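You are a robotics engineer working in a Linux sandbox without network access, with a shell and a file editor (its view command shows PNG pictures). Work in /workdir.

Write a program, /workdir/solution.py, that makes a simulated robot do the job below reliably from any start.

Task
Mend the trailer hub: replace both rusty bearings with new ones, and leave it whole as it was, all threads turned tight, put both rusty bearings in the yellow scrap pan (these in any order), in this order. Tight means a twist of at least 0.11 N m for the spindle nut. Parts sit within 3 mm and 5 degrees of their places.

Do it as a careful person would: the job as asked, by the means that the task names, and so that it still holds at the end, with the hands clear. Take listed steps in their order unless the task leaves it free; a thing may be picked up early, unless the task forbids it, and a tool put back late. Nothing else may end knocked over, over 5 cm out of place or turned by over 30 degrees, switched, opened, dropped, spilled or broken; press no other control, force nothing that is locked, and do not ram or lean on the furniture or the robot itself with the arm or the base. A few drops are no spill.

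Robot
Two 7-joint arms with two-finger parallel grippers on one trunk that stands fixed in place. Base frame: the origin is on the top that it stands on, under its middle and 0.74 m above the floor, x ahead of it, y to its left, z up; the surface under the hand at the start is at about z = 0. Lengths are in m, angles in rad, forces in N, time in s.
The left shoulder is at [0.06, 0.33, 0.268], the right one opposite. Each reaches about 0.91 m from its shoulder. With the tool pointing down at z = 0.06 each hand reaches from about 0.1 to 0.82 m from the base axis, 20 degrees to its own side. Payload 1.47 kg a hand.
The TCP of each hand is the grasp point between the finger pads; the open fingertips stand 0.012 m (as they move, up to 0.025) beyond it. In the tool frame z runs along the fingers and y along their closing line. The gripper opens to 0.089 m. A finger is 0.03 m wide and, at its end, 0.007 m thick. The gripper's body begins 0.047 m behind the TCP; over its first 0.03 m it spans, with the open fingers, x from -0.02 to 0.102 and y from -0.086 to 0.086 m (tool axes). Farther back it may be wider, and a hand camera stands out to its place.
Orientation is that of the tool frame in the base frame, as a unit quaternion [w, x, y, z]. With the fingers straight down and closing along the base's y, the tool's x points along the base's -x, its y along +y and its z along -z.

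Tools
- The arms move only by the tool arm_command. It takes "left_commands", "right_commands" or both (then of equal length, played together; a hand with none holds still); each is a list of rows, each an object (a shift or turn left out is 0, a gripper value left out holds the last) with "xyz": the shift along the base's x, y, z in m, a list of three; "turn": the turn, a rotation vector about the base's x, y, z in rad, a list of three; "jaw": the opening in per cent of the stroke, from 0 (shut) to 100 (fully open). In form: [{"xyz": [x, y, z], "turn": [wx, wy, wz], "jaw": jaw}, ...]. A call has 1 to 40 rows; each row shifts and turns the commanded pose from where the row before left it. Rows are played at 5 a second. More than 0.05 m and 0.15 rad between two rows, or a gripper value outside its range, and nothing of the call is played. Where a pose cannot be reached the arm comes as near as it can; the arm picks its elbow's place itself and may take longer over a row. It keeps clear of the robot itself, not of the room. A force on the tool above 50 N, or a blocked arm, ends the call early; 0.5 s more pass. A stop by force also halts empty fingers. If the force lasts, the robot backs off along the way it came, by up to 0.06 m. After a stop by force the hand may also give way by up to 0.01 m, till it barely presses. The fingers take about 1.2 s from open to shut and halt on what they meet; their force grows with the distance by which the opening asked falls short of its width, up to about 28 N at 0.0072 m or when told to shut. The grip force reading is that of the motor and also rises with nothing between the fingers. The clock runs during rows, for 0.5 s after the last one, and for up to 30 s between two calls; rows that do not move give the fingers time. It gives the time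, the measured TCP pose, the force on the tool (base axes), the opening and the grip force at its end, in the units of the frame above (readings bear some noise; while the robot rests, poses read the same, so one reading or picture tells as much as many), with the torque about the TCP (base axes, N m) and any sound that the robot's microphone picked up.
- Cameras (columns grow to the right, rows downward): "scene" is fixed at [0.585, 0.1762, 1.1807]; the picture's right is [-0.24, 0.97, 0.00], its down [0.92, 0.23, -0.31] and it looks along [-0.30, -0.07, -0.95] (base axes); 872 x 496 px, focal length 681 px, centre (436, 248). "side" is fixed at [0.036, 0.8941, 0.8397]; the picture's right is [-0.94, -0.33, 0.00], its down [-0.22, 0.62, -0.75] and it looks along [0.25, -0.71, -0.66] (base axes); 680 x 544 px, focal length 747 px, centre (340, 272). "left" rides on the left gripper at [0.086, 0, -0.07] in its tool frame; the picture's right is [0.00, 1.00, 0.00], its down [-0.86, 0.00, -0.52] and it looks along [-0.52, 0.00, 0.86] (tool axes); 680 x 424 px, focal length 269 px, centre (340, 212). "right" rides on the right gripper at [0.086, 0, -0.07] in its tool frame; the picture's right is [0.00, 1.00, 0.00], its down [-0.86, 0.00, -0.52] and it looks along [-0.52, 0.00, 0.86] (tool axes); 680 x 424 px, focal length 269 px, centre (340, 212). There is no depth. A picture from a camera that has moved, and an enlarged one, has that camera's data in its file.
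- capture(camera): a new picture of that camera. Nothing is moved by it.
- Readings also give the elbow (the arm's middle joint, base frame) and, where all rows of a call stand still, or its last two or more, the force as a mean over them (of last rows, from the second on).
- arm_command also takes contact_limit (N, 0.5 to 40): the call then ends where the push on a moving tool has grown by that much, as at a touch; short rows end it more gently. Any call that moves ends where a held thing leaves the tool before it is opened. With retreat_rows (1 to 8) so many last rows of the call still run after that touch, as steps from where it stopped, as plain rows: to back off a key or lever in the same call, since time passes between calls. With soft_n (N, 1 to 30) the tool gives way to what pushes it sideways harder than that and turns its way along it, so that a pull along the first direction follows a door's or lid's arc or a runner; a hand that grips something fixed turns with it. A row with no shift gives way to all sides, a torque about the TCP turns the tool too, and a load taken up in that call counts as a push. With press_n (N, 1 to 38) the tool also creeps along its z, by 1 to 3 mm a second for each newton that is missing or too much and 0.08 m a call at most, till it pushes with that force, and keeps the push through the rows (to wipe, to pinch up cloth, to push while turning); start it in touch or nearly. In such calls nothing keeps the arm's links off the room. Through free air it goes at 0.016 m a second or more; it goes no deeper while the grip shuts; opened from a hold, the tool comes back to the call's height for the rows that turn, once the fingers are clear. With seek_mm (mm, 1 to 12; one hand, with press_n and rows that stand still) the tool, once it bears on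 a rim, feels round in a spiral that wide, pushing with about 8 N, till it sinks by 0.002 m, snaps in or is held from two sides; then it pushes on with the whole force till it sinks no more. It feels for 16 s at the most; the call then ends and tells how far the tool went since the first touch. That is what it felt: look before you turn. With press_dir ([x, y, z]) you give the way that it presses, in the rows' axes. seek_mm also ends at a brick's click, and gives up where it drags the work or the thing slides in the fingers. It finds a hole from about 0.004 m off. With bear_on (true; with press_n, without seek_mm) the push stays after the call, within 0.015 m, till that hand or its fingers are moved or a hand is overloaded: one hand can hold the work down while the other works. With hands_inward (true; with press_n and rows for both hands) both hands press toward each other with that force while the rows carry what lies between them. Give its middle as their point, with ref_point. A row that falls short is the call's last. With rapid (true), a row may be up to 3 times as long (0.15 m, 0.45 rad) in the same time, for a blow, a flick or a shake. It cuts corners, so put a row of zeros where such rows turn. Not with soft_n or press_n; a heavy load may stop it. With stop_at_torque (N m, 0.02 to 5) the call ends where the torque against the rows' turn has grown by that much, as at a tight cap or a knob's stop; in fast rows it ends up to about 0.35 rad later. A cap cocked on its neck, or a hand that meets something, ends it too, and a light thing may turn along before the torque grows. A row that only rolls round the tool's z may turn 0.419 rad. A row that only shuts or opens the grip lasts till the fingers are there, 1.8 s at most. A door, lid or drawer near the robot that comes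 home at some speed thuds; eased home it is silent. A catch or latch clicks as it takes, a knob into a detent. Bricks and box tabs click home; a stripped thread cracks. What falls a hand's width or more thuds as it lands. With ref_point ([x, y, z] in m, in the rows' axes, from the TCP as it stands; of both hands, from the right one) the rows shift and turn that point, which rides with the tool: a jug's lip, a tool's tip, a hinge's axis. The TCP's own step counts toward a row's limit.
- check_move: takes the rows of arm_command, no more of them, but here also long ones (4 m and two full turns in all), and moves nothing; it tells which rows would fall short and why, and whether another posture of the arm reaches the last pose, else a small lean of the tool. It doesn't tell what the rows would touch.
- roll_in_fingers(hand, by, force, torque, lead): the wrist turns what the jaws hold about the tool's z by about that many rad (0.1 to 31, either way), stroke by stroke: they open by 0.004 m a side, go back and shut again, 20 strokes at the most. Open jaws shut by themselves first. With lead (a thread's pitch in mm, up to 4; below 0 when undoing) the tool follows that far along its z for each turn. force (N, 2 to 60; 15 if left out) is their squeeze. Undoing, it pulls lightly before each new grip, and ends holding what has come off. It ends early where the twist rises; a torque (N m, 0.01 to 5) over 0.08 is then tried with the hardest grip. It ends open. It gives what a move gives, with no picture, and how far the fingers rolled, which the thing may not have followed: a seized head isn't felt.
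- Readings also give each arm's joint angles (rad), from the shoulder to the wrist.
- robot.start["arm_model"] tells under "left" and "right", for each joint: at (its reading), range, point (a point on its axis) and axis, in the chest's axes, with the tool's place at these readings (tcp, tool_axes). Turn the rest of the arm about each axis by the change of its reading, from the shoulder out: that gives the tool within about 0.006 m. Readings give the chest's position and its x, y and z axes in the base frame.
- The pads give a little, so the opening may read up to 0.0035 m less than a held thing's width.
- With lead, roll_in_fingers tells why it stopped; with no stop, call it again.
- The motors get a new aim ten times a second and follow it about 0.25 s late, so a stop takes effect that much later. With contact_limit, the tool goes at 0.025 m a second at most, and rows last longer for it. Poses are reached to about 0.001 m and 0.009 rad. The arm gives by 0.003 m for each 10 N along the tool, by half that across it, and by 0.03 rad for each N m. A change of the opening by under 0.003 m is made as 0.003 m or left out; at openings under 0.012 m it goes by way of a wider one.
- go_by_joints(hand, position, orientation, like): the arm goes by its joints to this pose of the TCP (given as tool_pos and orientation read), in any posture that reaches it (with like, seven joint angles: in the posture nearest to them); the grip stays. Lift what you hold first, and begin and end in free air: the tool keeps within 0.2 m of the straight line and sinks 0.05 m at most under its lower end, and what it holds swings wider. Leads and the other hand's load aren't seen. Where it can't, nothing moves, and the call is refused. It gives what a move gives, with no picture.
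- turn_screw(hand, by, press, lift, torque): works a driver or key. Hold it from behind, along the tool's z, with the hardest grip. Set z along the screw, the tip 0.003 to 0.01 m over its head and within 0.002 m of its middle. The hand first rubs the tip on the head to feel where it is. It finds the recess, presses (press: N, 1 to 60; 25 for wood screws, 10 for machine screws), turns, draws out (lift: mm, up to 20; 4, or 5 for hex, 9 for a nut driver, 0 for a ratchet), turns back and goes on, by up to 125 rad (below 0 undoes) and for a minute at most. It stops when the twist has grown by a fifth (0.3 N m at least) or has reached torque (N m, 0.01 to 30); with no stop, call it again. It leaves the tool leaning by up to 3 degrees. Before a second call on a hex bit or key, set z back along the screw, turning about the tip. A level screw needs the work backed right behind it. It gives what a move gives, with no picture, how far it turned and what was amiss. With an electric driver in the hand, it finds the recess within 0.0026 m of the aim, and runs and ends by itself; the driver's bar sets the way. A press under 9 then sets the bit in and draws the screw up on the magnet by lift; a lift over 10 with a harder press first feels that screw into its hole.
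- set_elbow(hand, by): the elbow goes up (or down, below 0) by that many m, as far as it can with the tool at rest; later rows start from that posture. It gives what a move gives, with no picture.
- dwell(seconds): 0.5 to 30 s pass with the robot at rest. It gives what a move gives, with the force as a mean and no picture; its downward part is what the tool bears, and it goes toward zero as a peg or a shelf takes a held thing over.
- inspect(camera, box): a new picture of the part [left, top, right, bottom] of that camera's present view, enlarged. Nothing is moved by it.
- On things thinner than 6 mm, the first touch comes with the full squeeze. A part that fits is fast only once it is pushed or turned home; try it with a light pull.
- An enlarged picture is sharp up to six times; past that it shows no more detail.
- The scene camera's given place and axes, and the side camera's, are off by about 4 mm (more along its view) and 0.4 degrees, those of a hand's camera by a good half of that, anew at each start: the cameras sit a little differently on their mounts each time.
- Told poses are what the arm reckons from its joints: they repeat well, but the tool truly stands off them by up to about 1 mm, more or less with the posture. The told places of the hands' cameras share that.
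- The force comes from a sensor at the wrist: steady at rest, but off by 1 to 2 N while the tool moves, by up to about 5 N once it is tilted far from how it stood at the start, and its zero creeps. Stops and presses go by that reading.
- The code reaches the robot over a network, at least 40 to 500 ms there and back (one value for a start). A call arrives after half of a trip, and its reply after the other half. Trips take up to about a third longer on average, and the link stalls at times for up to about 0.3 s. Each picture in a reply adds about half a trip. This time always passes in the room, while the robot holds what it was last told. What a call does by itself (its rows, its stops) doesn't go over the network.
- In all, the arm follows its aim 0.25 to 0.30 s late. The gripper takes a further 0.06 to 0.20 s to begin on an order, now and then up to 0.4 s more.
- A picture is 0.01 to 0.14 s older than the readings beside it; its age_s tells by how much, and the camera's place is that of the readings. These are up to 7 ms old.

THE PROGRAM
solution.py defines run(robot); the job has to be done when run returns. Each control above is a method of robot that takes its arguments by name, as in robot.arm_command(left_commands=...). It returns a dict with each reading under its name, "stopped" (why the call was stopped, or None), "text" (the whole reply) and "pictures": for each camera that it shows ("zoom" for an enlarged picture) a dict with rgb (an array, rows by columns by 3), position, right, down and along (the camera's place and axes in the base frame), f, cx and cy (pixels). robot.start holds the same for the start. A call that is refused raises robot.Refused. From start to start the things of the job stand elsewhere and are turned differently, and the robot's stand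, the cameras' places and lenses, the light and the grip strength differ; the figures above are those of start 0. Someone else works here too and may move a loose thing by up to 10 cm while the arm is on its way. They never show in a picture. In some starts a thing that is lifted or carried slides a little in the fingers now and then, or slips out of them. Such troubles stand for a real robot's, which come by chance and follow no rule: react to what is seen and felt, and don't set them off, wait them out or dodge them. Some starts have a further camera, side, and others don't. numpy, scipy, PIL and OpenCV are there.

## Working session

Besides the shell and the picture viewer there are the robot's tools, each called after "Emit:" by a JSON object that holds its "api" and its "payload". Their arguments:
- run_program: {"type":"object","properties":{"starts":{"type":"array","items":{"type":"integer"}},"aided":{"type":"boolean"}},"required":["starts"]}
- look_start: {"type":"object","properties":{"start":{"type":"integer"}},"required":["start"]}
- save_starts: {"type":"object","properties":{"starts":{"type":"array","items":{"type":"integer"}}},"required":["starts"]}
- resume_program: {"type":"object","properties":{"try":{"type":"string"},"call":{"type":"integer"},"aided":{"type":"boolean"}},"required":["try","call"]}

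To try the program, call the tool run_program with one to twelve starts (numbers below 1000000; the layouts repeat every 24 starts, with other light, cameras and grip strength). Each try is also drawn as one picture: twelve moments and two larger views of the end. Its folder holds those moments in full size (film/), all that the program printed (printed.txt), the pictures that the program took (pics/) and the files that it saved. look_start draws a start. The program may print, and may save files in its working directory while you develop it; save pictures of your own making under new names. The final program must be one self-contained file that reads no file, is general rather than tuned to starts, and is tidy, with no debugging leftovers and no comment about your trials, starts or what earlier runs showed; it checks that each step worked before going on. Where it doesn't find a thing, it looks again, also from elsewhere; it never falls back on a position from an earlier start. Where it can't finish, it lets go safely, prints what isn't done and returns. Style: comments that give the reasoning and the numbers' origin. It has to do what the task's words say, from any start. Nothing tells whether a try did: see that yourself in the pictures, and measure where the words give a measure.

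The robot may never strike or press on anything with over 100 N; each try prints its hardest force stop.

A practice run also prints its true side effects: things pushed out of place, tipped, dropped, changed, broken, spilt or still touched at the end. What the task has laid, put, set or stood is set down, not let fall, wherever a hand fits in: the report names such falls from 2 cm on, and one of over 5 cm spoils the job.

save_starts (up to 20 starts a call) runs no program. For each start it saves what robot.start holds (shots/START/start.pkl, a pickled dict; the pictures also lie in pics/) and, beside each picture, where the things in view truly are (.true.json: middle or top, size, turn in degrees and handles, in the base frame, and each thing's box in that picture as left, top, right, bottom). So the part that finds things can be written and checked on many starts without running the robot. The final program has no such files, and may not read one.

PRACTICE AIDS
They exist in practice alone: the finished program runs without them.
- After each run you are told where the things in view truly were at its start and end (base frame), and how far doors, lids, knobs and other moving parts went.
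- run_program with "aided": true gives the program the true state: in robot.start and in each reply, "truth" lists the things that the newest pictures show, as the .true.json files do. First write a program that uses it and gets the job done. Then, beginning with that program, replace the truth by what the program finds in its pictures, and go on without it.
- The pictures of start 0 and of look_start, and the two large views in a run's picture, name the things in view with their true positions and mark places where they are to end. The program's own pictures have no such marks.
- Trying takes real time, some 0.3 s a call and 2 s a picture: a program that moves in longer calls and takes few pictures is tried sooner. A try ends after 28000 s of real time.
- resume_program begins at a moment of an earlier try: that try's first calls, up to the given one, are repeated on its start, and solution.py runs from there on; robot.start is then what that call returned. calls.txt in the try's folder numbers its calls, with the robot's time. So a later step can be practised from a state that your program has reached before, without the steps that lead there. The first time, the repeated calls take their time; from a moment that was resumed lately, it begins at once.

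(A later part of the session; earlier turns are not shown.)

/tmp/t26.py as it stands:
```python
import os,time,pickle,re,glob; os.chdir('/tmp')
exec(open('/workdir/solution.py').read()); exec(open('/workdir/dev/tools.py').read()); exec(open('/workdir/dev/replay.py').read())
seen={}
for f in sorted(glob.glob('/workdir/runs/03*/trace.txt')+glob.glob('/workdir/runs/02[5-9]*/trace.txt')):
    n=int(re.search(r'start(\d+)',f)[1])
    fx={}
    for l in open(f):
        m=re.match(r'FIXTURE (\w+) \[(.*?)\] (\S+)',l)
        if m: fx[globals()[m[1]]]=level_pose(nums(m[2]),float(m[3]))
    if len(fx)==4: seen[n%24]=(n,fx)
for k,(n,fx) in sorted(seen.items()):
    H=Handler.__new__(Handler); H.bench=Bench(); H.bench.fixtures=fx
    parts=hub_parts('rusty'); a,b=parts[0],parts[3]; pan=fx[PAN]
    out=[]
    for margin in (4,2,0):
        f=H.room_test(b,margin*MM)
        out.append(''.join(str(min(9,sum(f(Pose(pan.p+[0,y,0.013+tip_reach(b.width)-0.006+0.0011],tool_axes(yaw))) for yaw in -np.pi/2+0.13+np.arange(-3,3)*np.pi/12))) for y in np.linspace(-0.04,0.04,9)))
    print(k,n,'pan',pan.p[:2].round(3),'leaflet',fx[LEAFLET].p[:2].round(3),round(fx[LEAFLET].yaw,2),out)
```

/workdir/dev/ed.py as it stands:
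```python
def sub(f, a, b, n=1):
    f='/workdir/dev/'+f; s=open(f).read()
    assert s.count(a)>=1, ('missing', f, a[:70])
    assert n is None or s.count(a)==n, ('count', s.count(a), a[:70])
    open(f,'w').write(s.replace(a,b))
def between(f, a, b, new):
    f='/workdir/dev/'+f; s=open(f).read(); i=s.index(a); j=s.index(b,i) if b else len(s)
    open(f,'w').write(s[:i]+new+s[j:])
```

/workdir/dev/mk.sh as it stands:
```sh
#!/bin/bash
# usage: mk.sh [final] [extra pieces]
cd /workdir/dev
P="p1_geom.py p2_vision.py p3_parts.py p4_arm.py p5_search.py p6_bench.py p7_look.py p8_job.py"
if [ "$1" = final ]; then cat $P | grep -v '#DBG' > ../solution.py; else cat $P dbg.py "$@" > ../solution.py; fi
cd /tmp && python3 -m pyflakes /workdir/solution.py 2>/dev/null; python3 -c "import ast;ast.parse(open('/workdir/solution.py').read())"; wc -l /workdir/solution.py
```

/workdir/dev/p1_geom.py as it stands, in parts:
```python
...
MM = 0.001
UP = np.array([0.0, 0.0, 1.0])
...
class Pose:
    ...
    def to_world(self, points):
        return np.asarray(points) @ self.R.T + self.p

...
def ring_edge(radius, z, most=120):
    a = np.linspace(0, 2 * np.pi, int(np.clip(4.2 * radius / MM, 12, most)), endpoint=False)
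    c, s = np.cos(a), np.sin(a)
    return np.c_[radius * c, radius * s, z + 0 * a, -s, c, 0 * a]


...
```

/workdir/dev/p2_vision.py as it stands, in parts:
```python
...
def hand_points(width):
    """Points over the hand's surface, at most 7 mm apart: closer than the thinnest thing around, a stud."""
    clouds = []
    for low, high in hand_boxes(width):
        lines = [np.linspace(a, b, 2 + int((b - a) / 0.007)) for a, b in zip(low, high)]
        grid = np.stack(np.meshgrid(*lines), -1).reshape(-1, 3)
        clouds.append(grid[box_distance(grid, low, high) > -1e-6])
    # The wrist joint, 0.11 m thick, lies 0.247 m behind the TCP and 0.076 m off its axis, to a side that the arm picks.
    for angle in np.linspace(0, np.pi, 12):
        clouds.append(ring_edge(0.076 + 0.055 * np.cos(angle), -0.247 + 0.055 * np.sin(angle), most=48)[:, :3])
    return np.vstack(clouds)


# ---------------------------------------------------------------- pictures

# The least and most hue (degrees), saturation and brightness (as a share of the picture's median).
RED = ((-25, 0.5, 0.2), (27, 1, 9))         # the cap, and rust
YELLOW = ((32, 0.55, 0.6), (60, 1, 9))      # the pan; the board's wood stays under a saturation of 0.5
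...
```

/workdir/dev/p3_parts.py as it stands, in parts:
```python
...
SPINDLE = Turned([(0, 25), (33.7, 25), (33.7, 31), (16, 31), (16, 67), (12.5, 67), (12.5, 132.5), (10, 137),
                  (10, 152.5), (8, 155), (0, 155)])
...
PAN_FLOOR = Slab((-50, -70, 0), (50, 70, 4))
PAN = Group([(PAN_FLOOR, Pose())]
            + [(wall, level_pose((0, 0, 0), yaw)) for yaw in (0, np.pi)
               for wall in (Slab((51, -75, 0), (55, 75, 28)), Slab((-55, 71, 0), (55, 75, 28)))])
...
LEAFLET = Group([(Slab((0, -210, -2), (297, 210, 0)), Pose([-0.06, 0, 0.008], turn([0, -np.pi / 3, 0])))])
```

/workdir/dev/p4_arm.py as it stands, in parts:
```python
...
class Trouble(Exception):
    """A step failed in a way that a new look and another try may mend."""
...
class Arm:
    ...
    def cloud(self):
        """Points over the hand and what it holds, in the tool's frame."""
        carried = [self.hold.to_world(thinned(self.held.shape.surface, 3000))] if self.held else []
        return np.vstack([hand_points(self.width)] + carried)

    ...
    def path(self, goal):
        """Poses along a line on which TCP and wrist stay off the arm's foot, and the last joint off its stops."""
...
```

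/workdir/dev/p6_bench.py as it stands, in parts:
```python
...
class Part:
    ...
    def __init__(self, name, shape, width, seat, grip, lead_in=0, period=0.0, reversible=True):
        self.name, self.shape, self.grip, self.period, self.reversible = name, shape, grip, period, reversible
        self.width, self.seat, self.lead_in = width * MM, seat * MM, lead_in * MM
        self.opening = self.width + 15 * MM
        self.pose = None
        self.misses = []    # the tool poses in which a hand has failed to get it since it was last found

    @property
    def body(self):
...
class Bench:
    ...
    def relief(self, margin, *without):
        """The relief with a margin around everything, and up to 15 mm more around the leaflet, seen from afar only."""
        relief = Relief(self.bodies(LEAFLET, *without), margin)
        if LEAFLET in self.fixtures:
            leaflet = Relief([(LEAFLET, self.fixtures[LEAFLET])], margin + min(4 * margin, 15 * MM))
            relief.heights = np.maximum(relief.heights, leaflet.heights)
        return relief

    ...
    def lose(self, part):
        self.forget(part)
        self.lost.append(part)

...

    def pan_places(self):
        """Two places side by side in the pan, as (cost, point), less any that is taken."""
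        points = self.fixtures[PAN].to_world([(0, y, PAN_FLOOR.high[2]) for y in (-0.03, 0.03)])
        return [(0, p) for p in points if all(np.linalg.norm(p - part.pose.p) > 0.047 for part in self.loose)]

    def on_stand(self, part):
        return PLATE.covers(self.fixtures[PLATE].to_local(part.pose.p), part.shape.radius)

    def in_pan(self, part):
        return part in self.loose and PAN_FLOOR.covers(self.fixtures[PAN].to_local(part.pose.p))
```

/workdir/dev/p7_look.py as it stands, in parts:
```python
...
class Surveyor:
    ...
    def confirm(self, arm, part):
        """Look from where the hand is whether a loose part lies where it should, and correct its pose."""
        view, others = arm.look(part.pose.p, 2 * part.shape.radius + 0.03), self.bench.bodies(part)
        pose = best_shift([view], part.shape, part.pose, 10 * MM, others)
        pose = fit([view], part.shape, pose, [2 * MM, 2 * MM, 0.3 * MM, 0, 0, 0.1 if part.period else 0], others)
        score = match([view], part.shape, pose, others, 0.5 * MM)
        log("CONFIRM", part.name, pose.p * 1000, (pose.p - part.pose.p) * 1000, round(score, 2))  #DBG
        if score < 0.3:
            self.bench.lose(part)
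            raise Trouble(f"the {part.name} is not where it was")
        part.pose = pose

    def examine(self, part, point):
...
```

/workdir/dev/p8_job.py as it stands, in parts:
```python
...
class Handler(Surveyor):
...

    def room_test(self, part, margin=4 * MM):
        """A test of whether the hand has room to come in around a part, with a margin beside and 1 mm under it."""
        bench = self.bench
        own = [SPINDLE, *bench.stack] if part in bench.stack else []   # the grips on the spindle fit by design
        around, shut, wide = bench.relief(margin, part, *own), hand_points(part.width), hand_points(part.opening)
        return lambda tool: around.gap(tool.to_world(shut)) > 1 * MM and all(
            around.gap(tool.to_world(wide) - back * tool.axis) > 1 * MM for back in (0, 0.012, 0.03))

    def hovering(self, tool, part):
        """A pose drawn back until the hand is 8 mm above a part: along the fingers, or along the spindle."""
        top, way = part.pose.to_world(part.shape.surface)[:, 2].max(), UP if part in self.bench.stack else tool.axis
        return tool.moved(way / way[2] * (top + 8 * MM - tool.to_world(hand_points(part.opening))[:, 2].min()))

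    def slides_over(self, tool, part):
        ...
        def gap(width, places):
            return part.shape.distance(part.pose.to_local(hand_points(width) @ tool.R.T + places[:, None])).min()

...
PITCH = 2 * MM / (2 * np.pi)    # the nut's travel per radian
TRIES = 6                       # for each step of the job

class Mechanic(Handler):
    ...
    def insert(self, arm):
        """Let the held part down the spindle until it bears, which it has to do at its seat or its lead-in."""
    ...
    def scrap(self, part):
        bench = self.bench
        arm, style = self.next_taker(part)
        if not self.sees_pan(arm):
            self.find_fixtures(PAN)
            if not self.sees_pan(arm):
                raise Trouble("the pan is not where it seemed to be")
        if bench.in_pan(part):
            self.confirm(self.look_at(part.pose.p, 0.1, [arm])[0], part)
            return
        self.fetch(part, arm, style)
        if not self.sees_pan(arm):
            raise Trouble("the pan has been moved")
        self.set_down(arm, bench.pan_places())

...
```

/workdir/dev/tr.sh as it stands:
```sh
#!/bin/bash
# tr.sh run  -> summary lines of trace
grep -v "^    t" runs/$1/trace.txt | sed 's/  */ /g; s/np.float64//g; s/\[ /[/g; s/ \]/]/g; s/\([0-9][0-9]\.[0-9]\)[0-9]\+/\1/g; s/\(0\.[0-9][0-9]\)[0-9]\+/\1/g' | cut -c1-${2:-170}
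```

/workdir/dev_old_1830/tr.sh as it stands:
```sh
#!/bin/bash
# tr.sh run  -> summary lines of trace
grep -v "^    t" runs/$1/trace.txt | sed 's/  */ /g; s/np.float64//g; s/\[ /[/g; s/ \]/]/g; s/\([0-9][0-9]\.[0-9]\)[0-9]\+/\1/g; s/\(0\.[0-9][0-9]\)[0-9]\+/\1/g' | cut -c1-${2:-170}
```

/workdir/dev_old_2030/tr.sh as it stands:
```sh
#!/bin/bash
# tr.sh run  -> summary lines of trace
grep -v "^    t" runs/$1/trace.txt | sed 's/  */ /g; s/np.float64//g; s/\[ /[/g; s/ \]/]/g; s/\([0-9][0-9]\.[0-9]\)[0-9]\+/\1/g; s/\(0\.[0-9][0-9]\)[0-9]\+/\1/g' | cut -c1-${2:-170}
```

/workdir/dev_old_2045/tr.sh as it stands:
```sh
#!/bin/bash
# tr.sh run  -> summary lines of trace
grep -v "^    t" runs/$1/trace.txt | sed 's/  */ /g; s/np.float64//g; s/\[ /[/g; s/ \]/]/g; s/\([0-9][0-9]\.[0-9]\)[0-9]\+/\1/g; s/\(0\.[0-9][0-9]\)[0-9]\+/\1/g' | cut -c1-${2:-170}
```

```bash
cd /workdir; cp -r dev dev_old_2330; cat dev/ed.py; cat > /tmp/e.py <<'EOF'
import sys; sys.path.insert(0,'/workdir/dev')
from ed import *
sub('p2_vision.py','''    # The wrist joint, 0.11 m thick, lies 0.247 m behind the TCP and 0.076 m off its axis, to a side that the arm picks.
    for angle in np.linspace(0, np.pi, 12):
        clouds.append(ring_edge(0.076 + 0.055 * np.cos(angle), -0.247 + 0.055 * np.sin(angle), most=48)[:, :3])
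    return np.vstack(clouds)
''','''    return np.vstack(clouds)


# The wrist joint, 0.11 m thick, lies 0.247 m behind the TCP and 0.076 m off its axis, to a side that the arm picks.
WRIST = np.vstack([ring_edge(0.076 + 0.055 * np.cos(angle), -0.247 + 0.055 * np.sin(angle), most=48)[:, :3]
                   for angle in np.linspace(0, np.pi, 12)])
''')
sub('p4_arm.py','''"""Points over the hand and what it holds, in the tool's frame."""''','''"""Points over the hand, the wrist and what is held, in the tool's frame."""''')
sub('p4_arm.py','np.vstack([hand_points(self.width)] + carried)','np.vstack([hand_points(self.width), WRIST] + carried)')
between('p8_job.py','    def room_test','    def hovering','''    def room_test(self, part, margin=4 * MM):
        """A test of whether the hand has room to come in around a part, with a margin beside and 1 mm under it.

        The wrist joint stands out towards the trunk, so it can meet the stand but not the leaflet.
        """
        bench = self.bench
        own = [SPINDLE, *bench.stack] if part in bench.stack else []   # the grips on the spindle fit by design
        around, near = bench.relief(margin, part, *own), bench.relief(margin, part, LEAFLET, *own)
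        clouds = [(around, hand_points(part.width)), (near, WRIST)]
        clouds += [(around, hand_points(part.opening) - back * UP) for back in (0, 0.012, 0.03)]
        return lambda tool: all(relief.gap(tool.to_world(cloud)) > 1 * MM for relief, cloud in clouds)

''')
sub('p6_bench.py','''        if LEAFLET in self.fixtures:
''','''        if LEAFLET in self.fixtures and LEAFLET not in without:
''')
between('p6_bench.py','    def pan_places','    def on_stand','''    def pan_places(self):
        """Free places along the pan as (cost, point). Those at its ends are best, which leaves room for two."""
        places = [(-20 * abs(y), self.fixtures[PAN].to_world([0, y, PAN_FLOOR.high[2]]))
                  for y in (-0.032, -0.024, -0.016, 0.016, 0.024, 0.032)]
        return [(cost, p) for cost, p in places if all(np.linalg.norm(p - part.pose.p) > 0.047 for part in self.loose)]

''')
sub('p6_bench.py','''        self.misses = []    # the tool poses in which a hand has failed to get it since it was last found
''','''        self.misses = []    # the tool poses in which a hand has failed to get it since it was last found
        self.missed_at = None   # the place at which it has just failed to show
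''')
sub('p7_look.py','''        if score < 0.3:
            self.bench.lose(part)
            raise Trouble(f"the {part.name} is not where it was")
        part.pose = pose
''','''        missed_at, part.missed_at = part.missed_at, None
        if score > 0.3:
            part.pose = pose
        # If a search has just found it at the same place again, it is only hidden from here, or shows poorly.
        elif missed_at is None or np.linalg.norm(part.pose.p - missed_at) > 5 * MM:
            part.missed_at = part.pose.p
            self.bench.lose(part)
            raise Trouble(f"the {part.name} is not where it was")
''')
EOF
python3 /tmp/e.py && dev/mk.sh && python3 /tmp/t26.py
```

```text
def sub(f, a, b, n=1):
    f='/workdir/dev/'+f; s=open(f).read()
    assert s.count(a)>=1, ('missing', f, a[:70])
    assert n is None or s.count(a)==n, ('count', s.count(a), a[:70])
    open(f,'w').write(s.replace(a,b))
def between(f, a, b, new):
    f='/workdir/dev/'+f; s=open(f).read(); i=s.index(a); j=s.index(b,i) if b else len(s)
    open(f,'w').write(s[:i]+new+s[j:])
2048 /workdir/solution.py
0 72 pan [ 0.543 -0.171] leaflet [0.511 0.214] -0.16 ['256666650', '266666662', '366666663']
1 73 pan [ 0.541 -0.268] leaflet [0.495 0.238] 0.14 ['246666642', '266666662', '466666664']
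2 74 pan [ 0.536 -0.27 ] leaflet [0.51  0.211] 0.1 ['246666642', '266666662', '466666664']
3 75 pan [ 0.539 -0.17 ] leaflet [0.487 0.247] -0.05 ['246666642', '266666662', '466666664']
4 76 pan [ 0.542 -0.267] leaflet [0.479 0.075] 0.05 ['256662100', '266666210', '366666620']
5 77 pan [ 0.541 -0.27 ] leaflet [0.511 0.18 ] -0.22 ['246666642', '266666662', '466666664']
6 78 pan [ 0.538 -0.268] leaflet [0.517 0.209] -0.12 ['246666642', '266666662', '466666664']
7 79 pan [ 0.541 -0.269] leaflet [0.481 0.187] 0.07 ['256666652', '266666662', '366666663']
8 80 pan [ 0.537 -0.271] leaflet [0.504 0.101] -0.01 ['256666650', '266666662', '366666663']
9 81 pan [ 0.54  -0.221] leaflet [0.479 0.257] 0.01 ['256666652', '266666662', '366666663']
10 82 pan [ 0.54  -0.268] leaflet [0.477 0.173] 0.01 ['246666642', '266666662', '466666664']
11 83 pan [ 0.543 -0.27 ] leaflet [0.522 0.225] -0.11 ['246666642', '266666662', '466666664']
12 60 pan [ 0.536 -0.269] leaflet [0.481 0.112] 0.02 ['256666652', '266666662', '366666663']
13 61 pan [ 0.539 -0.273] leaflet [0.534 0.256] 0.01 ['256666652', '266666662', '366666663']
14 62 pan [ 0.539 -0.271] leaflet [0.494 0.252] 0.14 ['256666652', '266666662', '366666663']
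15 63 pan [ 0.541 -0.27 ] leaflet [0.48  0.207] -0.02 ['246666642', '266666662', '466666664']
16 64 pan [ 0.542 -0.266] leaflet [0.525 0.219] -0.1 ['246666642', '266666662', '466666664']
17 65 pan [ 0.536 -0.269] leaflet [0.491 0.22 ] -0.05 ['256666652', '266666662', '366666663']
18 66 pan [ 0.543 -0.169] leaflet [0.485 0.306] 0.01 ['256666652', '266666662', '366666663']
19 67 pan [ 0.542 -0.273] leaflet [0.495 0.193] 0.06 ['256666652', '266666662', '366666663']
20 68 pan [ 0.538 -0.269] leaflet [0.506 0.136] 0.17 ['256666652', '266666662', '366666663']
21 69 pan [ 0.536 -0.265] leaflet [0.509 0.187] 0.19 ['256666652', '266666662', '366666663']
22 70 pan [ 0.542 -0.267] leaflet [0.509 0.183] -0.1 ['256666652', '266666662', '366666663']
23 71 pan [ 0.535 -0.266] leaflet [0.527 0.169] 0.16 ['246666642', '266666662', '466666664']
```

```bash
cd /workdir; cat > /tmp/e.py <<'EOF'
import sys; sys.path.insert(0,'/workdir/dev')
from ed import *
sub('p8_job.py','''        if bench.in_pan(part):
            self.confirm(''','''        # One that has fallen into the pan stays there, unless it leaves no room for the other.
        if bench.in_pan(part) and (bench.pan_places() or all(map(bench.in_pan, self.rusty))):
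            self.confirm(''')
sub('p8_job.py','TRIES = 6 ','TRIES = 8 ')
EOF
python3 /tmp/e.py && dev/mk.sh drop.py && sed -i 's|-np.pi/2+0.13+np.arange(-3,3)\*np.pi/12|0.2+np.arange(12)*np.pi/6|; s|np.linspace(-0.04,0.04,9)|np.linspace(-0.032,0.032,9)|' /tmp/t26.py && python3 /tmp/t26.py | awk '$1==0||$1==4||$1==8||$1==12'; cat dev/drop.py dev/dbg.py
```

```text
2065 /workdir/solution.py
0 72 pan [ 0.543 -0.171] leaflet [0.511 0.214] -0.16 ['489999984', '499999994', '499999994']
4 76 pan [ 0.542 -0.267] leaflet [0.479 0.075] 0.05 ['489999952', '499999982', '699999994']
8 80 pan [ 0.537 -0.271] leaflet [0.504 0.101] -0.01 ['489999984', '499999994', '499999994']
12 60 pan [ 0.536 -0.269] leaflet [0.481 0.112] 0.02 ['489999984', '499999994', '499999994']

_travel=Surveyor.travel; _DROPS=[0]; _RNG=[None]
def _travel2(self, arm, goal):
    if _RNG[0] is None: _RNG[0]=np.random.default_rng(int(self.scene.rgb.sum())%100000)
    rng=_RNG[0]
    if arm.held and _DROPS[0]<4 and np.linalg.norm(goal.p-arm.pose.p)>0.05 and rng.random()<0.17:
        poses=self.route(arm, goal)
        rows=rows_through([arm.pose, poses[0]], 15*MM)+STILL+rows_through(poses[:-1], 25*MM)
        k=int(rng.integers(1,len(rows)))
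        part=arm.held; arm.play(rows[:max(k-2,1)]); arm.held=None
        with contextlib.suppress(Trouble): arm.play([dict(r, jaw=100*part.opening/arm.STROKE) for r in rows[max(k-2,1):k+1]])
        arm.held=part
        _DROPS[0]+=1; log("DROP", part.name, arm.load.p*1000)
        raise Slipped("dropped on purpose")
    _travel(self, arm, goal)
Surveyor.travel=_travel2


import time as _time
np.set_printoptions(precision=3, suppress=True, linewidth=200)
_LOG=open('trace.txt','w'); _SEEN={}
def log(*a): print(*a,file=_LOG,flush=True)
_T0=_time.time()
def trace(arm, reply, rows, options):
    if reply['time']>_TMAX[0]: _TMAX[0]+=300; raise Stuck('time')
    extra=[l[:150] for l in reply['text'].split('\n') if not l.startswith(('left_','right_','time','chest','hardest press','stops so far','left joints','right joints'))]
    d=np.sum([r.get('xyz',[0,0,0]) for r in rows],0)*1000; w=np.sum([r.get('turn',[0,0,0]) for r in rows],0)
    log(f"    t{reply['time']:.0f}/{_time.time()-_T0:.0f} {arm.name[0]} n{len(rows)} d{np.round(d,1)} w{w[2]:.2f} {round(rows[0]['jaw']*.89,1) if 'jaw' in rows[0] else ''} {list(options.values()) or ''} -> {np.round(arm.pose.p*1000,1)} hd{heading(arm.pose):.2f} F{arm.force} T{arm.torque[2]} w{arm.width*1000:.1f} j{np.round(arm.joints,1)}", extra or '')
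def spy(robot, cam, names=''):
    if 'truth' not in robot.start: return
    r=robot.capture(camera=cam); T=r.get('truth',[]); T=T['things'] if isinstance(T,dict) else T
    for t in T:
        k=(t['name'],tuple(t.get('centre',t.get('top'))),t.get('yaw'),t.get('tilt'))
        if k not in _SEEN and (not names or any(n in t['name'] for n in names.split())):
            _SEEN[k]=1; log('      TRUTH',*k)

_TMAX=[4500]
_locate=Surveyor.locate_stand
def _locate2(self, part):
    _m=Surveyor.measure_stand; box=[]
    self.measure_stand=lambda v:(box.append(v),_m(self,v))
    try: _locate(self, part)
    finally: del self.measure_stand
    b=self.bench; view=box[0]
    if part in b.loose:
        s,pose=seating(view, part, b.stand, b.bodies())
        log("  ABSENT", part.name, round(s,2), round(shows_through(view,(part.shape,pose),b.assembly(),b.stand),2))
Surveyor.locate_stand=_locate2
```

Emit:
{"api": "run_program", "payload": {"starts": [76,84,85,86,87,88,89,90,91,92,93,94], "aided": true}}

```text
start 76: the program ran to its end; ended at 2355 s after 1009 calls; force stops 0; side effects: none; picture: runs/035_start76/film.png
truly, at the start (base frame, m): new blue bearing middle [0.324, -0.109, 0.026], turned 103.0 degrees; new blue bearing middle [0.16, -0.278, 0.018], turned 17.0 degrees; hub body middle [0.24, 0.25, 0.1], turned -90.0 degrees; dust cap middle [0.24, 0.25, 0.144], turned -90.0 degrees; yellow scrap pan inside top [0.54, -0.27, 0.004], turned -90.0 degrees; axle stand middle [0.24, 0.25, 0.085], turned -90.0 degrees; hub leaflet middle [0.514, 0.078, 0.133], turned -88.0 degrees; hub board middle [0.28, 0.0, 0.009], turned -90.0 degrees
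truly, at the end (base frame, m): new blue bearing middle [0.24, 0.249, 0.076], turned 59.0 degrees; new blue bearing middle [0.24, 0.249, 0.128], turned 61.0 degrees; hub body middle [0.24, 0.249, 0.1], turned -91.0 degrees; thrust washer middle [0.24, 0.249, 0.14], turned -45.0 degrees; spindle nut middle [0.24, 0.249, 0.151], turned 76.0 degrees; dust cap middle [0.24, 0.249, 0.144], turned -61.0 degrees; rusty bearing middle [0.541, -0.292, 0.013], turned -106.0 degrees; rusty bearing middle [0.54, -0.236, 0.013], turned 31.0 degrees; yellow scrap pan inside top [0.54, -0.27, 0.004], turned -90.0 degrees
Trouble: dropped on purpose.
Trouble: dropped on purpose.
Trouble: dropped on purpose.
Trouble: the new outer bearing is not where it was.
Trouble: the dust cap is not where it was.
The hub is mended and both rusty bearings are in the pan.

start 84: the program ran to its end; ended at 2142 s after 1022 calls; force stops 0; side effects: none; picture: runs/035_start84/film.png
truly, at the start (base frame, m): new blue bearing middle [0.218, 0.105, 0.026], turned 163.0 degrees; new blue bearing middle [0.293, -0.225, 0.024], turned -112.0 degrees; hub body middle [0.24, 0.25, 0.1], turned -90.0 degrees; dust cap middle [0.24, 0.25, 0.144], turned -90.0 degrees; yellow scrap pan inside top [0.54, -0.27, 0.004], turned -90.0 degrees; hub leaflet middle [0.517, 0.112, 0.133], turned -89.0 degrees; hub board middle [0.28, 0.0, 0.009], turned -90.0 degrees; axle stand middle [0.24, 0.25, 0.085], turned -90.0 degrees
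truly, at the end (base frame, m): new blue bearing middle [0.242, 0.25, 0.076], turned 61.0 degrees; new blue bearing middle [0.242, 0.25, 0.128], turned -82.0 degrees; hub body middle [0.242, 0.25, 0.1], turned -1.0 degrees; thrust washer middle [0.241, 0.25, 0.14], turned -60.0 degrees; spindle nut middle [0.241, 0.25, 0.151], turned -13.0 degrees; dust cap middle [0.242, 0.25, 0.144], turned -60.0 degrees; rusty bearing middle [0.542, -0.292, 0.013], turned -112.0 degrees; rusty bearing middle [0.542, -0.237, 0.013], turned -75.0 degrees; yellow scrap pan inside top [0.54, -0.27, 0.004], turned -90.0 degrees
Trouble: dropped on purpose.
Trouble: dropped on purpose.
Trouble: dropped on purpose.
Trouble: dropped on purpose.
The hub is mended and both rusty bearings are in the pan.

start 85: the program ran to its end; ended at 2133 s after 985 calls; force stops 0; side effects: none; picture: runs/035_start85/film.png
truly, at the start (base frame, m): new blue bearing middle [0.239, -0.261, 0.024], turned -80.0 degrees; new blue bearing middle [0.218, -0.335, 0.024], turned -42.0 degrees; hub body middle [0.24, 0.25, 0.1], turned -90.0 degrees; dust cap middle [0.24, 0.25, 0.144], turned -90.0 degrees; yellow scrap pan inside top [0.54, -0.27, 0.004], turned -90.0 degrees; axle stand middle [0.24, 0.25, 0.085], turned -90.0 degrees; hub leaflet middle [0.573, 0.257, 0.133], turned -89.0 degrees; hub board middle [0.28, 0.0, 0.009], turned -90.0 degrees
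truly, at the end (base frame, m): new blue bearing middle [0.242, 0.249, 0.076], turned -110.0 degrees; new blue bearing middle [0.242, 0.249, 0.128], turned 9.0 degrees; hub body middle [0.242, 0.249, 0.1], turned -91.0 degrees; thrust washer middle [0.242, 0.249, 0.14], turned -69.0 degrees; spindle nut middle [0.242, 0.249, 0.151], turned -60.0 degrees; dust cap middle [0.242, 0.249, 0.144], turned -72.0 degrees; rusty bearing middle [0.541, -0.293, 0.013], turned -94.0 degrees; rusty bearing middle [0.542, -0.237, 0.013], turned -75.0 degrees; yellow scrap pan inside top [0.54, -0.27, 0.004], turned -90.0 degrees
Trouble: the washer left the fingers.
Trouble: dropped on purpose.
Trouble: the new outer bearing left the fingers.
Trouble: the spindle nut left the fingers.
The hub is mended and both rusty bearings are in the pan.

start 86: the program ran to its end; ended at 1769 s after 969 calls; force stops 0; side effects: none; picture: runs/035_start86/film.png
truly, at the start (base frame, m): new blue bearing middle [0.207, -0.091, 0.026], turned 68.0 degrees; new blue bearing middle [0.311, -0.164, 0.024], turned -166.0 degrees; hub body middle [0.24, 0.25, 0.1], turned -90.0 degrees; dust cap middle [0.24, 0.25, 0.144], turned -90.0 degrees; yellow scrap pan inside top [0.54, -0.27, 0.004], turned -90.0 degrees; hub leaflet middle [0.528, 0.26, 0.133], turned -82.0 degrees; axle stand middle [0.24, 0.25, 0.085], turned -90.0 degrees; hub board middle [0.28, 0.0, 0.009], turned -90.0 degrees
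truly, at the end (base frame, m): new blue bearing middle [0.239, 0.25, 0.076], turned 7.0 degrees; new blue bearing middle [0.239, 0.25, 0.128], turned -155.0 degrees; hub body middle [0.239, 0.25, 0.1], turned -92.0 degrees; thrust washer middle [0.239, 0.25, 0.14], turned -67.0 degrees; spindle nut middle [0.239, 0.25, 0.15], turned -88.0 degrees; dust cap middle [0.239, 0.25, 0.144], turned -75.0 degrees; rusty bearing middle [0.541, -0.293, 0.013], turned -105.0 degrees; rusty bearing middle [0.541, -0.238, 0.013], turned -75.0 degrees; yellow scrap pan inside top [0.54, -0.27, 0.004], turned -90.0 degrees
Trouble: dropped on purpose.
Trouble: the left hand fell short of its place.
Trouble: dropped on purpose.
The hub is mended and both rusty bearings are in the pan.

start 87: the program ran to its end; ended at 2001 s after 1025 calls; force stops 0; side effects: none; picture: runs/035_start87/film.png
truly, at the start (base frame, m): new blue bearing middle [0.197, 0.039, 0.026], turned -9.0 degrees; new blue bearing middle [0.159, -0.259, 0.018], turned 101.0 degrees; hub body middle [0.24, 0.25, 0.1], turned -90.0 degrees; dust cap middle [0.24, 0.25, 0.144], turned -90.0 degrees; yellow scrap pan inside top [0.54, -0.27, 0.004], turned -90.0 degrees; hub leaflet middle [0.511, 0.209, 0.133], turned -91.0 degrees; hub board middle [0.28, 0.0, 0.009], turned -90.0 degrees; axle stand middle [0.24, 0.25, 0.085], turned -90.0 degrees
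truly, at the end (base frame, m): new blue bearing middle [0.24, 0.251, 0.076], turned -100.0 degrees; new blue bearing middle [0.24, 0.251, 0.128], turned -41.0 degrees; hub body middle [0.24, 0.251, 0.1], turned -90.0 degrees; thrust washer middle [0.24, 0.251, 0.14], turned -64.0 degrees; spindle nut middle [0.24, 0.251, 0.15], turned 173.0 degrees; dust cap middle [0.24, 0.251, 0.144], turned -60.0 degrees; rusty bearing middle [0.549, -0.293, 0.013], turned -75.0 degrees; rusty bearing middle [0.541, -0.238, 0.013], turned -90.0 degrees; yellow scrap pan inside top [0.54, -0.27, 0.004], turned -90.0 degrees
Trouble: dropped on purpose.
Trouble: dropped on purpose.
Trouble: the new outer bearing is not where it was.
Trouble: dropped on purpose.
Trouble: dropped on purpose.
The hub is mended and both rusty bearings are in the pan.

start 88: the program ran to its end; ended at 1136 s after 531 calls; force stops 0; side effects: none; picture: runs/035_start88/film.png
truly, at the start (base frame, m): new blue bearing middle [0.199, 0.071, 0.026], turned 155.0 degrees; new blue bearing middle [0.293, -0.223, 0.024], turned -139.0 degrees; hub body middle [0.24, 0.25, 0.1], turned -90.0 degrees; dust cap middle [0.24, 0.25, 0.144], turned -90.0 degrees; yellow scrap pan inside top [0.54, -0.27, 0.004], turned -90.0 degrees; hub leaflet middle [0.559, 0.218, 0.133], turned -95.0 degrees; axle stand middle [0.24, 0.25, 0.085], turned -90.0 degrees; hub board middle [0.28, 0.0, 0.009], turned -90.0 degrees
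truly, at the end (base frame, m): new blue bearing middle [0.24, 0.25, 0.076], turned 62.0 degrees; new blue bearing middle [0.293, -0.223, 0.024], turned -139.0 degrees; brass spacer middle [0.406, 0.281, 0.015], turned -2.0 degrees; hub body middle [0.294, 0.097, 0.044], turned -120.0 degrees; thrust washer middle [0.28, -0.101, 0.02], turned -90.0 degrees; spindle nut middle [0.34, -0.041, 0.025], turned 74.0 degrees; dust cap middle [0.26, -0.021, 0.042], turned -90.0 degrees; rusty bearing middle [0.22, -0.183, 0.024], turned -60.0 degrees; rusty bearing middle [0.339, -0.101, 0.026], turned -90.0 degrees; yellow scrap pan inside top [0.54, -0.27, 0.004], turned -90.0 degrees
Trouble: dropped on purpose.
Trouble: no hand gets at the spacer.
Trouble: no hand gets at the spacer.
Trouble: no hand gets at the spacer.
Trouble: no hand gets at the spacer.
Trouble: no hand gets at the spacer.
Trouble: no hand gets at the spacer.
Trouble: no hand gets at the spacer.
Giving up: no hand gets at the spacer.
Not done: fitting the spacer; fitting the hub body; fitting the new outer bearing; fitting the washer; fitting the spindle nut; fitting the dust cap; putting the rusty inner bearing in the pan; putting the rusty outer bearing in the pan; a last look at the pan, with the hands drawn back

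start 89: the program ran to its end; ended at 2438 s after 1090 calls; force stops 0; side effects: none; picture: runs/035_start89/film.png
truly, at the start (base frame, m): new blue bearing middle [0.258, -0.318, 0.024], turned -63.0 degrees; new blue bearing middle [0.235, -0.098, 0.026], turned 69.0 degrees; hub body middle [0.24, 0.25, 0.1], turned -90.0 degrees; dust cap middle [0.24, 0.25, 0.144], turned -90.0 degrees; yellow scrap pan inside top [0.54, -0.27, 0.004], turned -90.0 degrees; hub board middle [0.28, 0.0, 0.009], turned -90.0 degrees; hub leaflet middle [0.529, 0.22, 0.133], turned -94.0 degrees; axle stand middle [0.24, 0.25, 0.085], turned -90.0 degrees; yellow scrap pan middle [0.54, -0.27, 0.014], turned -90.0 degrees
truly, at the end (base frame, m): new blue bearing middle [0.239, 0.25, 0.128], turned -6.0 degrees; hub body middle [0.239, 0.251, 0.1], turned -91.0 degrees; thrust washer middle [0.239, 0.25, 0.14], turned -64.0 degrees; spindle nut middle [0.239, 0.25, 0.15], turned -60.0 degrees; dust cap middle [0.239, 0.251, 0.144], turned -95.0 degrees; rusty bearing middle [0.54, -0.294, 0.013], turned -83.0 degrees; rusty bearing middle [0.54, -0.238, 0.013], turned -75.0 degrees; yellow scrap pan inside top [0.54, -0.27, 0.004], turned -90.0 degrees
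Trouble: dropped on purpose.
Trouble: the hub body left the fingers.
Trouble: dropped on purpose.
Trouble: dropped on purpose.
Trouble: dropped on purpose.
Trouble: the rusty inner bearing left the fingers.
Trouble: the rusty inner bearing is not where it was.
The hub is mended and both rusty bearings are in the pan.

start 90: the program ran to its end; ended at 1940 s after 902 calls; force stops 0; side effects: none; picture: runs/035_start90/film.png
truly, at the start (base frame, m): new blue bearing middle [0.161, 0.005, 0.02], turned 64.0 degrees; new blue bearing middle [0.254, -0.168, 0.024], turned -143.0 degrees; hub body middle [0.24, 0.35, 0.1], turned -90.0 degrees; dust cap middle [0.24, 0.35, 0.144], turned -90.0 degrees; yellow scrap pan inside top [0.54, -0.17, 0.004], turned -90.0 degrees; hub board middle [0.28, 0.1, 0.009], turned -90.0 degrees; hub leaflet middle [0.518, 0.306, 0.133], turned -90.0 degrees; axle stand middle [0.24, 0.35, 0.085], turned -90.0 degrees
truly, at the end (base frame, m): new blue bearing middle [0.238, 0.349, 0.076], turned -156.0 degrees; new blue bearing middle [0.238, 0.349, 0.128], turned -74.0 degrees; hub body middle [0.238, 0.349, 0.1], turned 179.0 degrees; thrust washer middle [0.239, 0.35, 0.14], turned -70.0 degrees; spindle nut middle [0.239, 0.35, 0.15], turned -36.0 degrees; dust cap middle [0.238, 0.349, 0.144], turned -45.0 degrees; rusty bearing middle [0.542, -0.137, 0.013], turned 135.0 degrees; rusty bearing middle [0.541, -0.193, 0.013], turned -120.0 degrees; yellow scrap pan inside top [0.54, -0.17, 0.004], turned -90.0 degrees
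Trouble: the washer left the fingers.
Trouble: dropped on purpose.
The hub is mended and both rusty bearings are in the pan.

start 91: the program ran to its end; ended at 3445 s after 1422 calls; force stops 0; side effects: none; picture: runs/035_start91/film.png
truly, at the start (base frame, m): new blue bearing middle [0.236, -0.102, 0.026], turned 8.0 degrees; new blue bearing middle [0.335, -0.266, 0.024], turned 158.0 degrees; hub body middle [0.24, 0.25, 0.1], turned -90.0 degrees; dust cap middle [0.24, 0.25, 0.144], turned -90.0 degrees; yellow scrap pan inside top [0.54, -0.27, 0.004], turned -90.0 degrees; hub leaflet middle [0.53, 0.199, 0.133], turned -86.0 degrees; axle stand middle [0.24, 0.25, 0.085], turned -90.0 degrees; hub board middle [0.28, 0.0, 0.009], turned -90.0 degrees; yellow scrap pan middle [0.54, -0.27, 0.014], turned -90.0 degrees
truly, at the end (base frame, m): new blue bearing middle [0.241, 0.25, 0.076], turned 143.0 degrees; new blue bearing middle [0.24, 0.25, 0.128], turned -172.0 degrees; hub body middle [0.241, 0.25, 0.1], turned -90.0 degrees; thrust washer middle [0.24, 0.25, 0.14], turned -29.0 degrees; spindle nut middle [0.241, 0.25, 0.151], turned 121.0 degrees; dust cap middle [0.241, 0.25, 0.144], turned -74.0 degrees; rusty bearing middle [0.541, -0.294, 0.013], turned -105.0 degrees; rusty bearing middle [0.54, -0.237, 0.013], turned -75.0 degrees; yellow scrap pan inside top [0.54, -0.27, 0.004], turned -90.0 degrees
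Trouble: the rusty outer bearing left the fingers.
Trouble: dropped on purpose.
Trouble: dropped on purpose.
Trouble: the rusty outer bearing is not to be found.
Trouble: dropped on purpose.
Trouble: the spacer left the fingers.
Trouble: the spindle nut left the fingers.
The hub is mended and both rusty bearings are in the pan.

start 92: the program ran to its end; ended at 1999 s after 1051 calls; force stops 0; side effects: none; picture: runs/035_start92/film.png
truly, at the start (base frame, m): new blue bearing middle [0.302, -0.259, 0.024], turned 35.0 degrees; new blue bearing middle [0.159, -0.005, 0.018], turned -78.0 degrees; hub body middle [0.24, 0.25, 0.1], turned -90.0 degrees; dust cap middle [0.24, 0.25, 0.144], turned -90.0 degrees; yellow scrap pan inside top [0.54, -0.27, 0.004], turned -90.0 degrees; hub leaflet middle [0.543, 0.14, 0.133], turned -81.0 degrees; axle stand middle [0.24, 0.25, 0.085], turned -90.0 degrees; hub board middle [0.28, 0.0, 0.009], turned -90.0 degrees; yellow scrap pan middle [0.54, -0.27, 0.014], turned -90.0 degrees
truly, at the end (base frame, m): new blue bearing middle [0.24, 0.249, 0.128], turned 89.0 degrees; new blue bearing middle [0.241, 0.249, 0.076], turned -166.0 degrees; hub body middle [0.24, 0.249, 0.1], turned -91.0 degrees; thrust washer middle [0.24, 0.249, 0.14], turned -1.0 degrees; spindle nut middle [0.24, 0.249, 0.15], turned -114.0 degrees; dust cap middle [0.24, 0.249, 0.144], turned -60.0 degrees; rusty bearing middle [0.54, -0.293, 0.013], turned -154.0 degrees; rusty bearing middle [0.542, -0.237, 0.013], turned -90.0 degrees; yellow scrap pan inside top [0.541, -0.27, 0.004], turned -91.0 degrees
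Trouble: dropped on purpose.
Trouble: the left hand fell short of its place.
Trouble: the left hand fell short of its place.
Trouble: dropped on purpose.
Trouble: dropped on purpose.
The hub is mended and both rusty bearings are in the pan.

start 93: the program ran to its end; ended at 1403 s after 598 calls; force stops 0; side effects: none; picture: runs/035_start93/film.png
truly, at the start (base frame, m): new blue bearing middle [0.281, -0.267, 0.024], turned 157.0 degrees; new blue bearing middle [0.191, -0.085, 0.026], turned 126.0 degrees; hub body middle [0.24, 0.25, 0.1], turned -90.0 degrees; dust cap middle [0.24, 0.25, 0.144], turned -90.0 degrees; yellow scrap pan inside top [0.54, -0.27, 0.004], turned -90.0 degrees; hub leaflet middle [0.543, 0.193, 0.133], turned -79.0 degrees; axle stand middle [0.24, 0.25, 0.085], turned -90.0 degrees; hub board middle [0.28, 0.0, 0.009], turned -90.0 degrees
truly, at the end (base frame, m): new blue bearing middle [0.281, -0.267, 0.024], turned 157.0 degrees; new blue bearing middle [0.241, 0.249, 0.076], turned 92.0 degrees; brass spacer middle [0.409, 0.167, 0.015], turned -170.0 degrees; hub body middle [0.218, 0.08, 0.044], turned -119.0 degrees; thrust washer middle [0.258, -0.02, 0.02], turned -90.0 degrees; spindle nut middle [0.338, 0.099, 0.025], turned 38.0 degrees; dust cap middle [0.338, 0.02, 0.042], turned -88.0 degrees; rusty bearing middle [0.259, -0.102, 0.026], turned -60.0 degrees; rusty bearing middle [0.318, -0.059, 0.026], turned -90.0 degrees; yellow scrap pan inside top [0.54, -0.27, 0.004], turned -90.0 degrees
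Trouble: dropped on purpose.
Trouble: dropped on purpose.
Trouble: dropped on purpose.
Trouble: no hand gets at the spacer.
Trouble: no hand gets at the spacer.
Trouble: no hand gets at the spacer.
Trouble: no hand gets at the spacer.
Trouble: no hand gets at the spacer.
Trouble: no hand gets at the spacer.
Trouble: no hand gets at the spacer.
Trouble: no hand gets at the spacer.
Giving up: no hand gets at the spacer.
Not done: fitting the spacer; fitting the hub body; fitting the new outer bearing; fitting the washer; fitting the spindle nut; fitting the dust cap; putting the rusty inner bearing in the pan; putting the rusty outer bearing in the pan; a last look at the pan, with the hands drawn back

start 94: the program ran to its end; ended at 2187 s after 1139 calls; force stops 0; side effects: none; picture: runs/035_start94/film.png
truly, at the start (base frame, m): new blue bearing middle [0.158, -0.157, 0.018], turned 100.0 degrees; new blue bearing middle [0.295, -0.268, 0.024], turned 161.0 degrees; hub body middle [0.24, 0.25, 0.1], turned -90.0 degrees; dust cap middle [0.24, 0.25, 0.144], turned -90.0 degrees; yellow scrap pan inside top [0.54, -0.27, 0.004], turned -90.0 degrees; hub board middle [0.28, 0.0, 0.009], turned -90.0 degrees; axle stand middle [0.24, 0.25, 0.085], turned -90.0 degrees; yellow scrap pan middle [0.54, -0.27, 0.014], turned -90.0 degrees; hub leaflet middle [0.547, 0.179, 0.133], turned -96.0 degrees
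truly, at the end (base frame, m): new blue bearing middle [0.241, 0.249, 0.128], turned -159.0 degrees; new blue bearing middle [0.241, 0.248, 0.076], turned 129.0 degrees; hub body middle [0.24, 0.248, 0.1], turned -92.0 degrees; thrust washer middle [0.24, 0.249, 0.14], turned -13.0 degrees; spindle nut middle [0.241, 0.249, 0.15], turned 56.0 degrees; dust cap middle [0.24, 0.248, 0.144], turned -74.0 degrees; rusty bearing middle [0.544, -0.292, 0.013], turned -104.0 degrees; rusty bearing middle [0.543, -0.237, 0.013], turned -105.0 degrees; yellow scrap pan inside top [0.54, -0.27, 0.004], turned -90.0 degrees
Trouble: dropped on purpose.
Trouble: the washer left the fingers.
Trouble: dropped on purpose.
Trouble: dropped on purpose.
Trouble: dropped on purpose.
The hub is mended and both rusty bearings are in the pan.
```

```bash
cd /workdir; for s in 88 93; do dev/tr.sh 035_start$s 230 | grep -A28 "DROP spacer" | tail -42; grep FIXTURE runs/035_start$s/trace.txt; done; cat dev/replay.py
```

```text
DROP spacer [291.8 244.7 169.8]
TROUBLE dropped on purpose
 TRUTH brass spacer (0.40, 0.28, 0.01) -3.0 90
REVIEW new outer bearing [3. -9. 0.] 0.85
REVIEW dust cap [4. -6. 0.] 0.82
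REVIEW spindle nut [5. -6. 0.] 0.58
REVIEW washer [4. -7. 0.] 0.86
REVIEW rusty outer bearing [4. -7. 0.] 0.84
REVIEW hub body [5. -6. 0.] 0.68
REVIEW rusty inner bearing [2. -7. 0.] 0.93
ON SPINDLE? spacer 0.29 0.63 102.0
STAND [239.9 249.2] 0.5 [('new inner bearing', (76.0), 0.52, 0.82)]
 CHOSE left [0.29 0.24 0.11] yaw 3.14 tilt 0.0 cost 0.01
 CHOSE left [0.30 0.22 0.12] yaw 2.09 tilt 0.3 cost 0.48
EXAMINED spacer [291.8 244.7 42.] [268.6 254.3 59.0] tilt 0.62 score -0.0 rust 0.0
 NEWCOMERS [[82.4 445.3 25.]
 [412.2 272.6 25.]
 [206.5 175.4 25.]
 [278.6 185.3 25.]
 [65.1 46.9 25.]
 [168.6 -8.054 25.]
 [106.8 -202.9 25.]]
 CHOSE left [0.27 0.18 0.10] yaw 2.62 tilt 0.0 cost 0.54
 CHOSE left [0.27 0.16 0.09] yaw 1.57 tilt 0.3 cost 0.36
EXAMINED spacer [278.6 185.3 25.] [281.3 182.4 34.7] tilt 1.385 score -0.02 rust 0.0
 CHOSE left [0.20 0.17 0.10] yaw 1.57 tilt 0.0 cost 0.27
 CHOSE left [0.20 0.17 0.10] yaw -2.62 tilt 0.0 cost 0.39
EXAMINED spacer [206.5 175.4 25.] [205.4 188.1 36.4] tilt 1.225 score -0.08 rust 0.0
 CHOSE left [0.41 0.27 0.10] yaw -2.62 tilt 0.0 cost 0.05
FIXTURE PLATE [0.24  0.249 0.   ] -0.007
FIXTURE BOARD [ 0.28  -0.002  0.   ] 0.001
FIXTURE PAN [ 0.54  -0.273  0.   ] 0.0
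FIXTURE LEAFLET [ 0.523  0.22  -0.   ] -0.091
DROP spacer [248.8 82.3 124.9]
TROUBLE dropped on purpose
 TRUTH brass spacer (0.41, 0.17, 0.01) 162.0 87
 TRUTH rusty bearing (0.24, 0.25, 0.07) -93.0 0
 TRUTH brass spacer (0.40, 0.16, 0.01) -170.0 90
REVIEW new inner bearing [3. -9. 0.] 0.86
REVIEW new outer bearing [4. -7. 0.] 0.82
REVIEW dust cap [-1. -7. 0.] 0.76
REVIEW spindle nut [-1. -8. 0.] 0.59
REVIEW washer [0. -8. 0.] 0.85
REVIEW rusty outer bearing [0. -7. 0.] 0.83
REVIEW hub body [0. -8. 0.] 0.63
ON SPINDLE? spacer 0.27 0.63 102.0
STAND [241.5 249.3] 0.49 [('rusty inner bearing', (76.0), 0.0, 0.8)]
 CHOSE left [0.24 0.08 0.16] yaw 2.09 tilt 0.0 cost 0.0
 CHOSE left [0.24 0.08 0.16] yaw -2.62 tilt 0.0 cost 0.21
EXAMINED spacer [248.8 82.3 87.9] [223.4 78.3 66.3] tilt 0.49 score 0.2 rust 0.0
 NEWCOMERS [[379.3 366.1 25.]
 [403.3 157.0 25.]
 [269.7 177.8 25.]
 [197.3 187.9 25.]
 [83.6 633.7 25.]]
 CHOSE left [0.27 0.17 0.10] yaw 2.62 tilt 0.0 cost 0.5
 CHOSE left [0.27 0.15 0.09] yaw 1.57 tilt 0.3 cost 0.35
EXAMINED spacer [269.7 177.8 25.] [281.5 181.9 34.3] tilt 0.33 score -0.14 rust 0.0
 CHOSE left [0.20 0.16 0.09] yaw 2.09 tilt 0.3 cost 0.3
 CHOSE left [0.18 0.16 0.09] yaw 1.05 tilt 0.3 cost 0.39
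EXAMINED spacer [197.3 187.9 25.] [201.8 168.6 27.7] tilt 0.71 score -0.5 rust 0.0
 CHOSE left [0.40 0.15 0.10] yaw 2.62 tilt 0.0 cost 0.17
FIXTURE PLATE [ 0.238  0.247 -0.   ] 0.001
FIXTURE BOARD [ 0.277 -0.001  0.   ] -0.001
FIXTURE PAN [ 0.538 -0.272  0.   ] -0.005
FIXTURE LEAFLET [0.504 0.184 0.   ] 0.196
# offline: rebuild the two views before each EXAMINED line of a run
import re,os,subprocess
def nums(s): return np.array([float(x) for x in s.replace(',',' ').split()])
CAM=Pose([0.086,0,-0.07],np.column_stack([[0,1,0],unit(np.array([-0.8572,0,-0.5149])),unit(np.array([-0.5149,0,0.8572]))]))
def pics_of(run):
    ts=[float(l.split()[1]) for l in open(f'/workdir/runs/{run}/calls.txt') if l.split()[3] in('inspect','capture')]
    fs=sorted([f for f in os.listdir(f'/workdir/runs/{run}/pics') if f.endswith('png') and not f.startswith('000')],key=lambda f:int(f.split('_')[0]))
    return [(t,f'/workdir/runs/{run}/pics/'+f) for t,f in zip(ts,fs)]
def examines(run):
    P=pics_of(run); mounts={}; out=[]; moves=[]; bodies={}; truth={}
    for l in open(f'/workdir/runs/{run}/trace.txt'):
        m=re.match(r'CALIBRATED (\w+) \[(.*?)\] (\S+) \[(.*?)\]',l)
        if m:
            M=Mount(.0025,.005); M.error=nums(m[4])/1000; mounts[m[1][0]]=M
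            p=nums(m[2])/1000; p[2]=0
            if m[1]=='right': bodies[BOARD]=level_pose(p,0)
            else: bodies[PLATE]=Pose(p); bodies[SPINDLE]=Pose(p)
        m=re.match(r'HOLD dust cap \[(.*?)\]',l)
        if m and 'cap' not in bodies: 
            M=Mount(.0025,.005); M.error=mounts['l'].error.copy(); M.error[0]-=nums(m[1])[1]/1000; mounts['l']=M; bodies['cap']=None
        m=re.match(r'    t(\d+)/\d+ (\w) .* w([\d.]+) j',l)
        if m: moves.append((int(m[1]),m[2],float(m[3])/1000))
        m=re.match(r'\s+TRUTH (.*) \(([^)]*)\) (\S+) (\S+)',l)
        if m: truth.setdefault(m[1],[]).append((nums(m[2]),float(m[4]) if m[4]!='None' else 0))
        m=re.match(r'EXAMINED (.*?) \[(.*?)\] \[(.*?)\] tilt (\S+) score (\S+)',l)
        if m:
            fs=[(t,f) for t,f in P if t<=moves[-1][0]+1.9 and f.endswith('zoom.png') and json.load(open(f[:-4]+'.json'))['position'][2]<0.6][-2:]
            views=[]
            for t,f in fs:
                mv=[x for x in moves if x[0]<=t+0.5][-1]; pic=loadpic(f); v=View(pic,mounts[mv[1]])
                v.tool=v.told@CAM.inverse(); v.width=mv[2]; views.append(v)
            name=m[1]; key={'spacer':'brass spacer','washer':'thrust washer'}.get(name,name)
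            if 'bearing' in name: key='rusty bearing' if 'rusty' in name else 'new blue bearing'
            pt=nums(m[2])/1000; T=[t for t in truth.get(key,[])[-(6 if 'bearing' in name else 1):]]
            T=min(T[::-1],key=lambda t:np.linalg.norm(t[0]-pt)) if T else (np.zeros(3),0)
            out.append(dict(run=run,name=name,point=pt,old=(nums(m[3])/1000,float(m[4]),float(m[5])),views=views,truth=T,others=[(k,v) for k,v in bodies.items() if k!='cap'],files=[f for _,f in fs]))
    return out
PARTS={p.name:p for k in('rusty','new') for p in hub_parts(k)}
```

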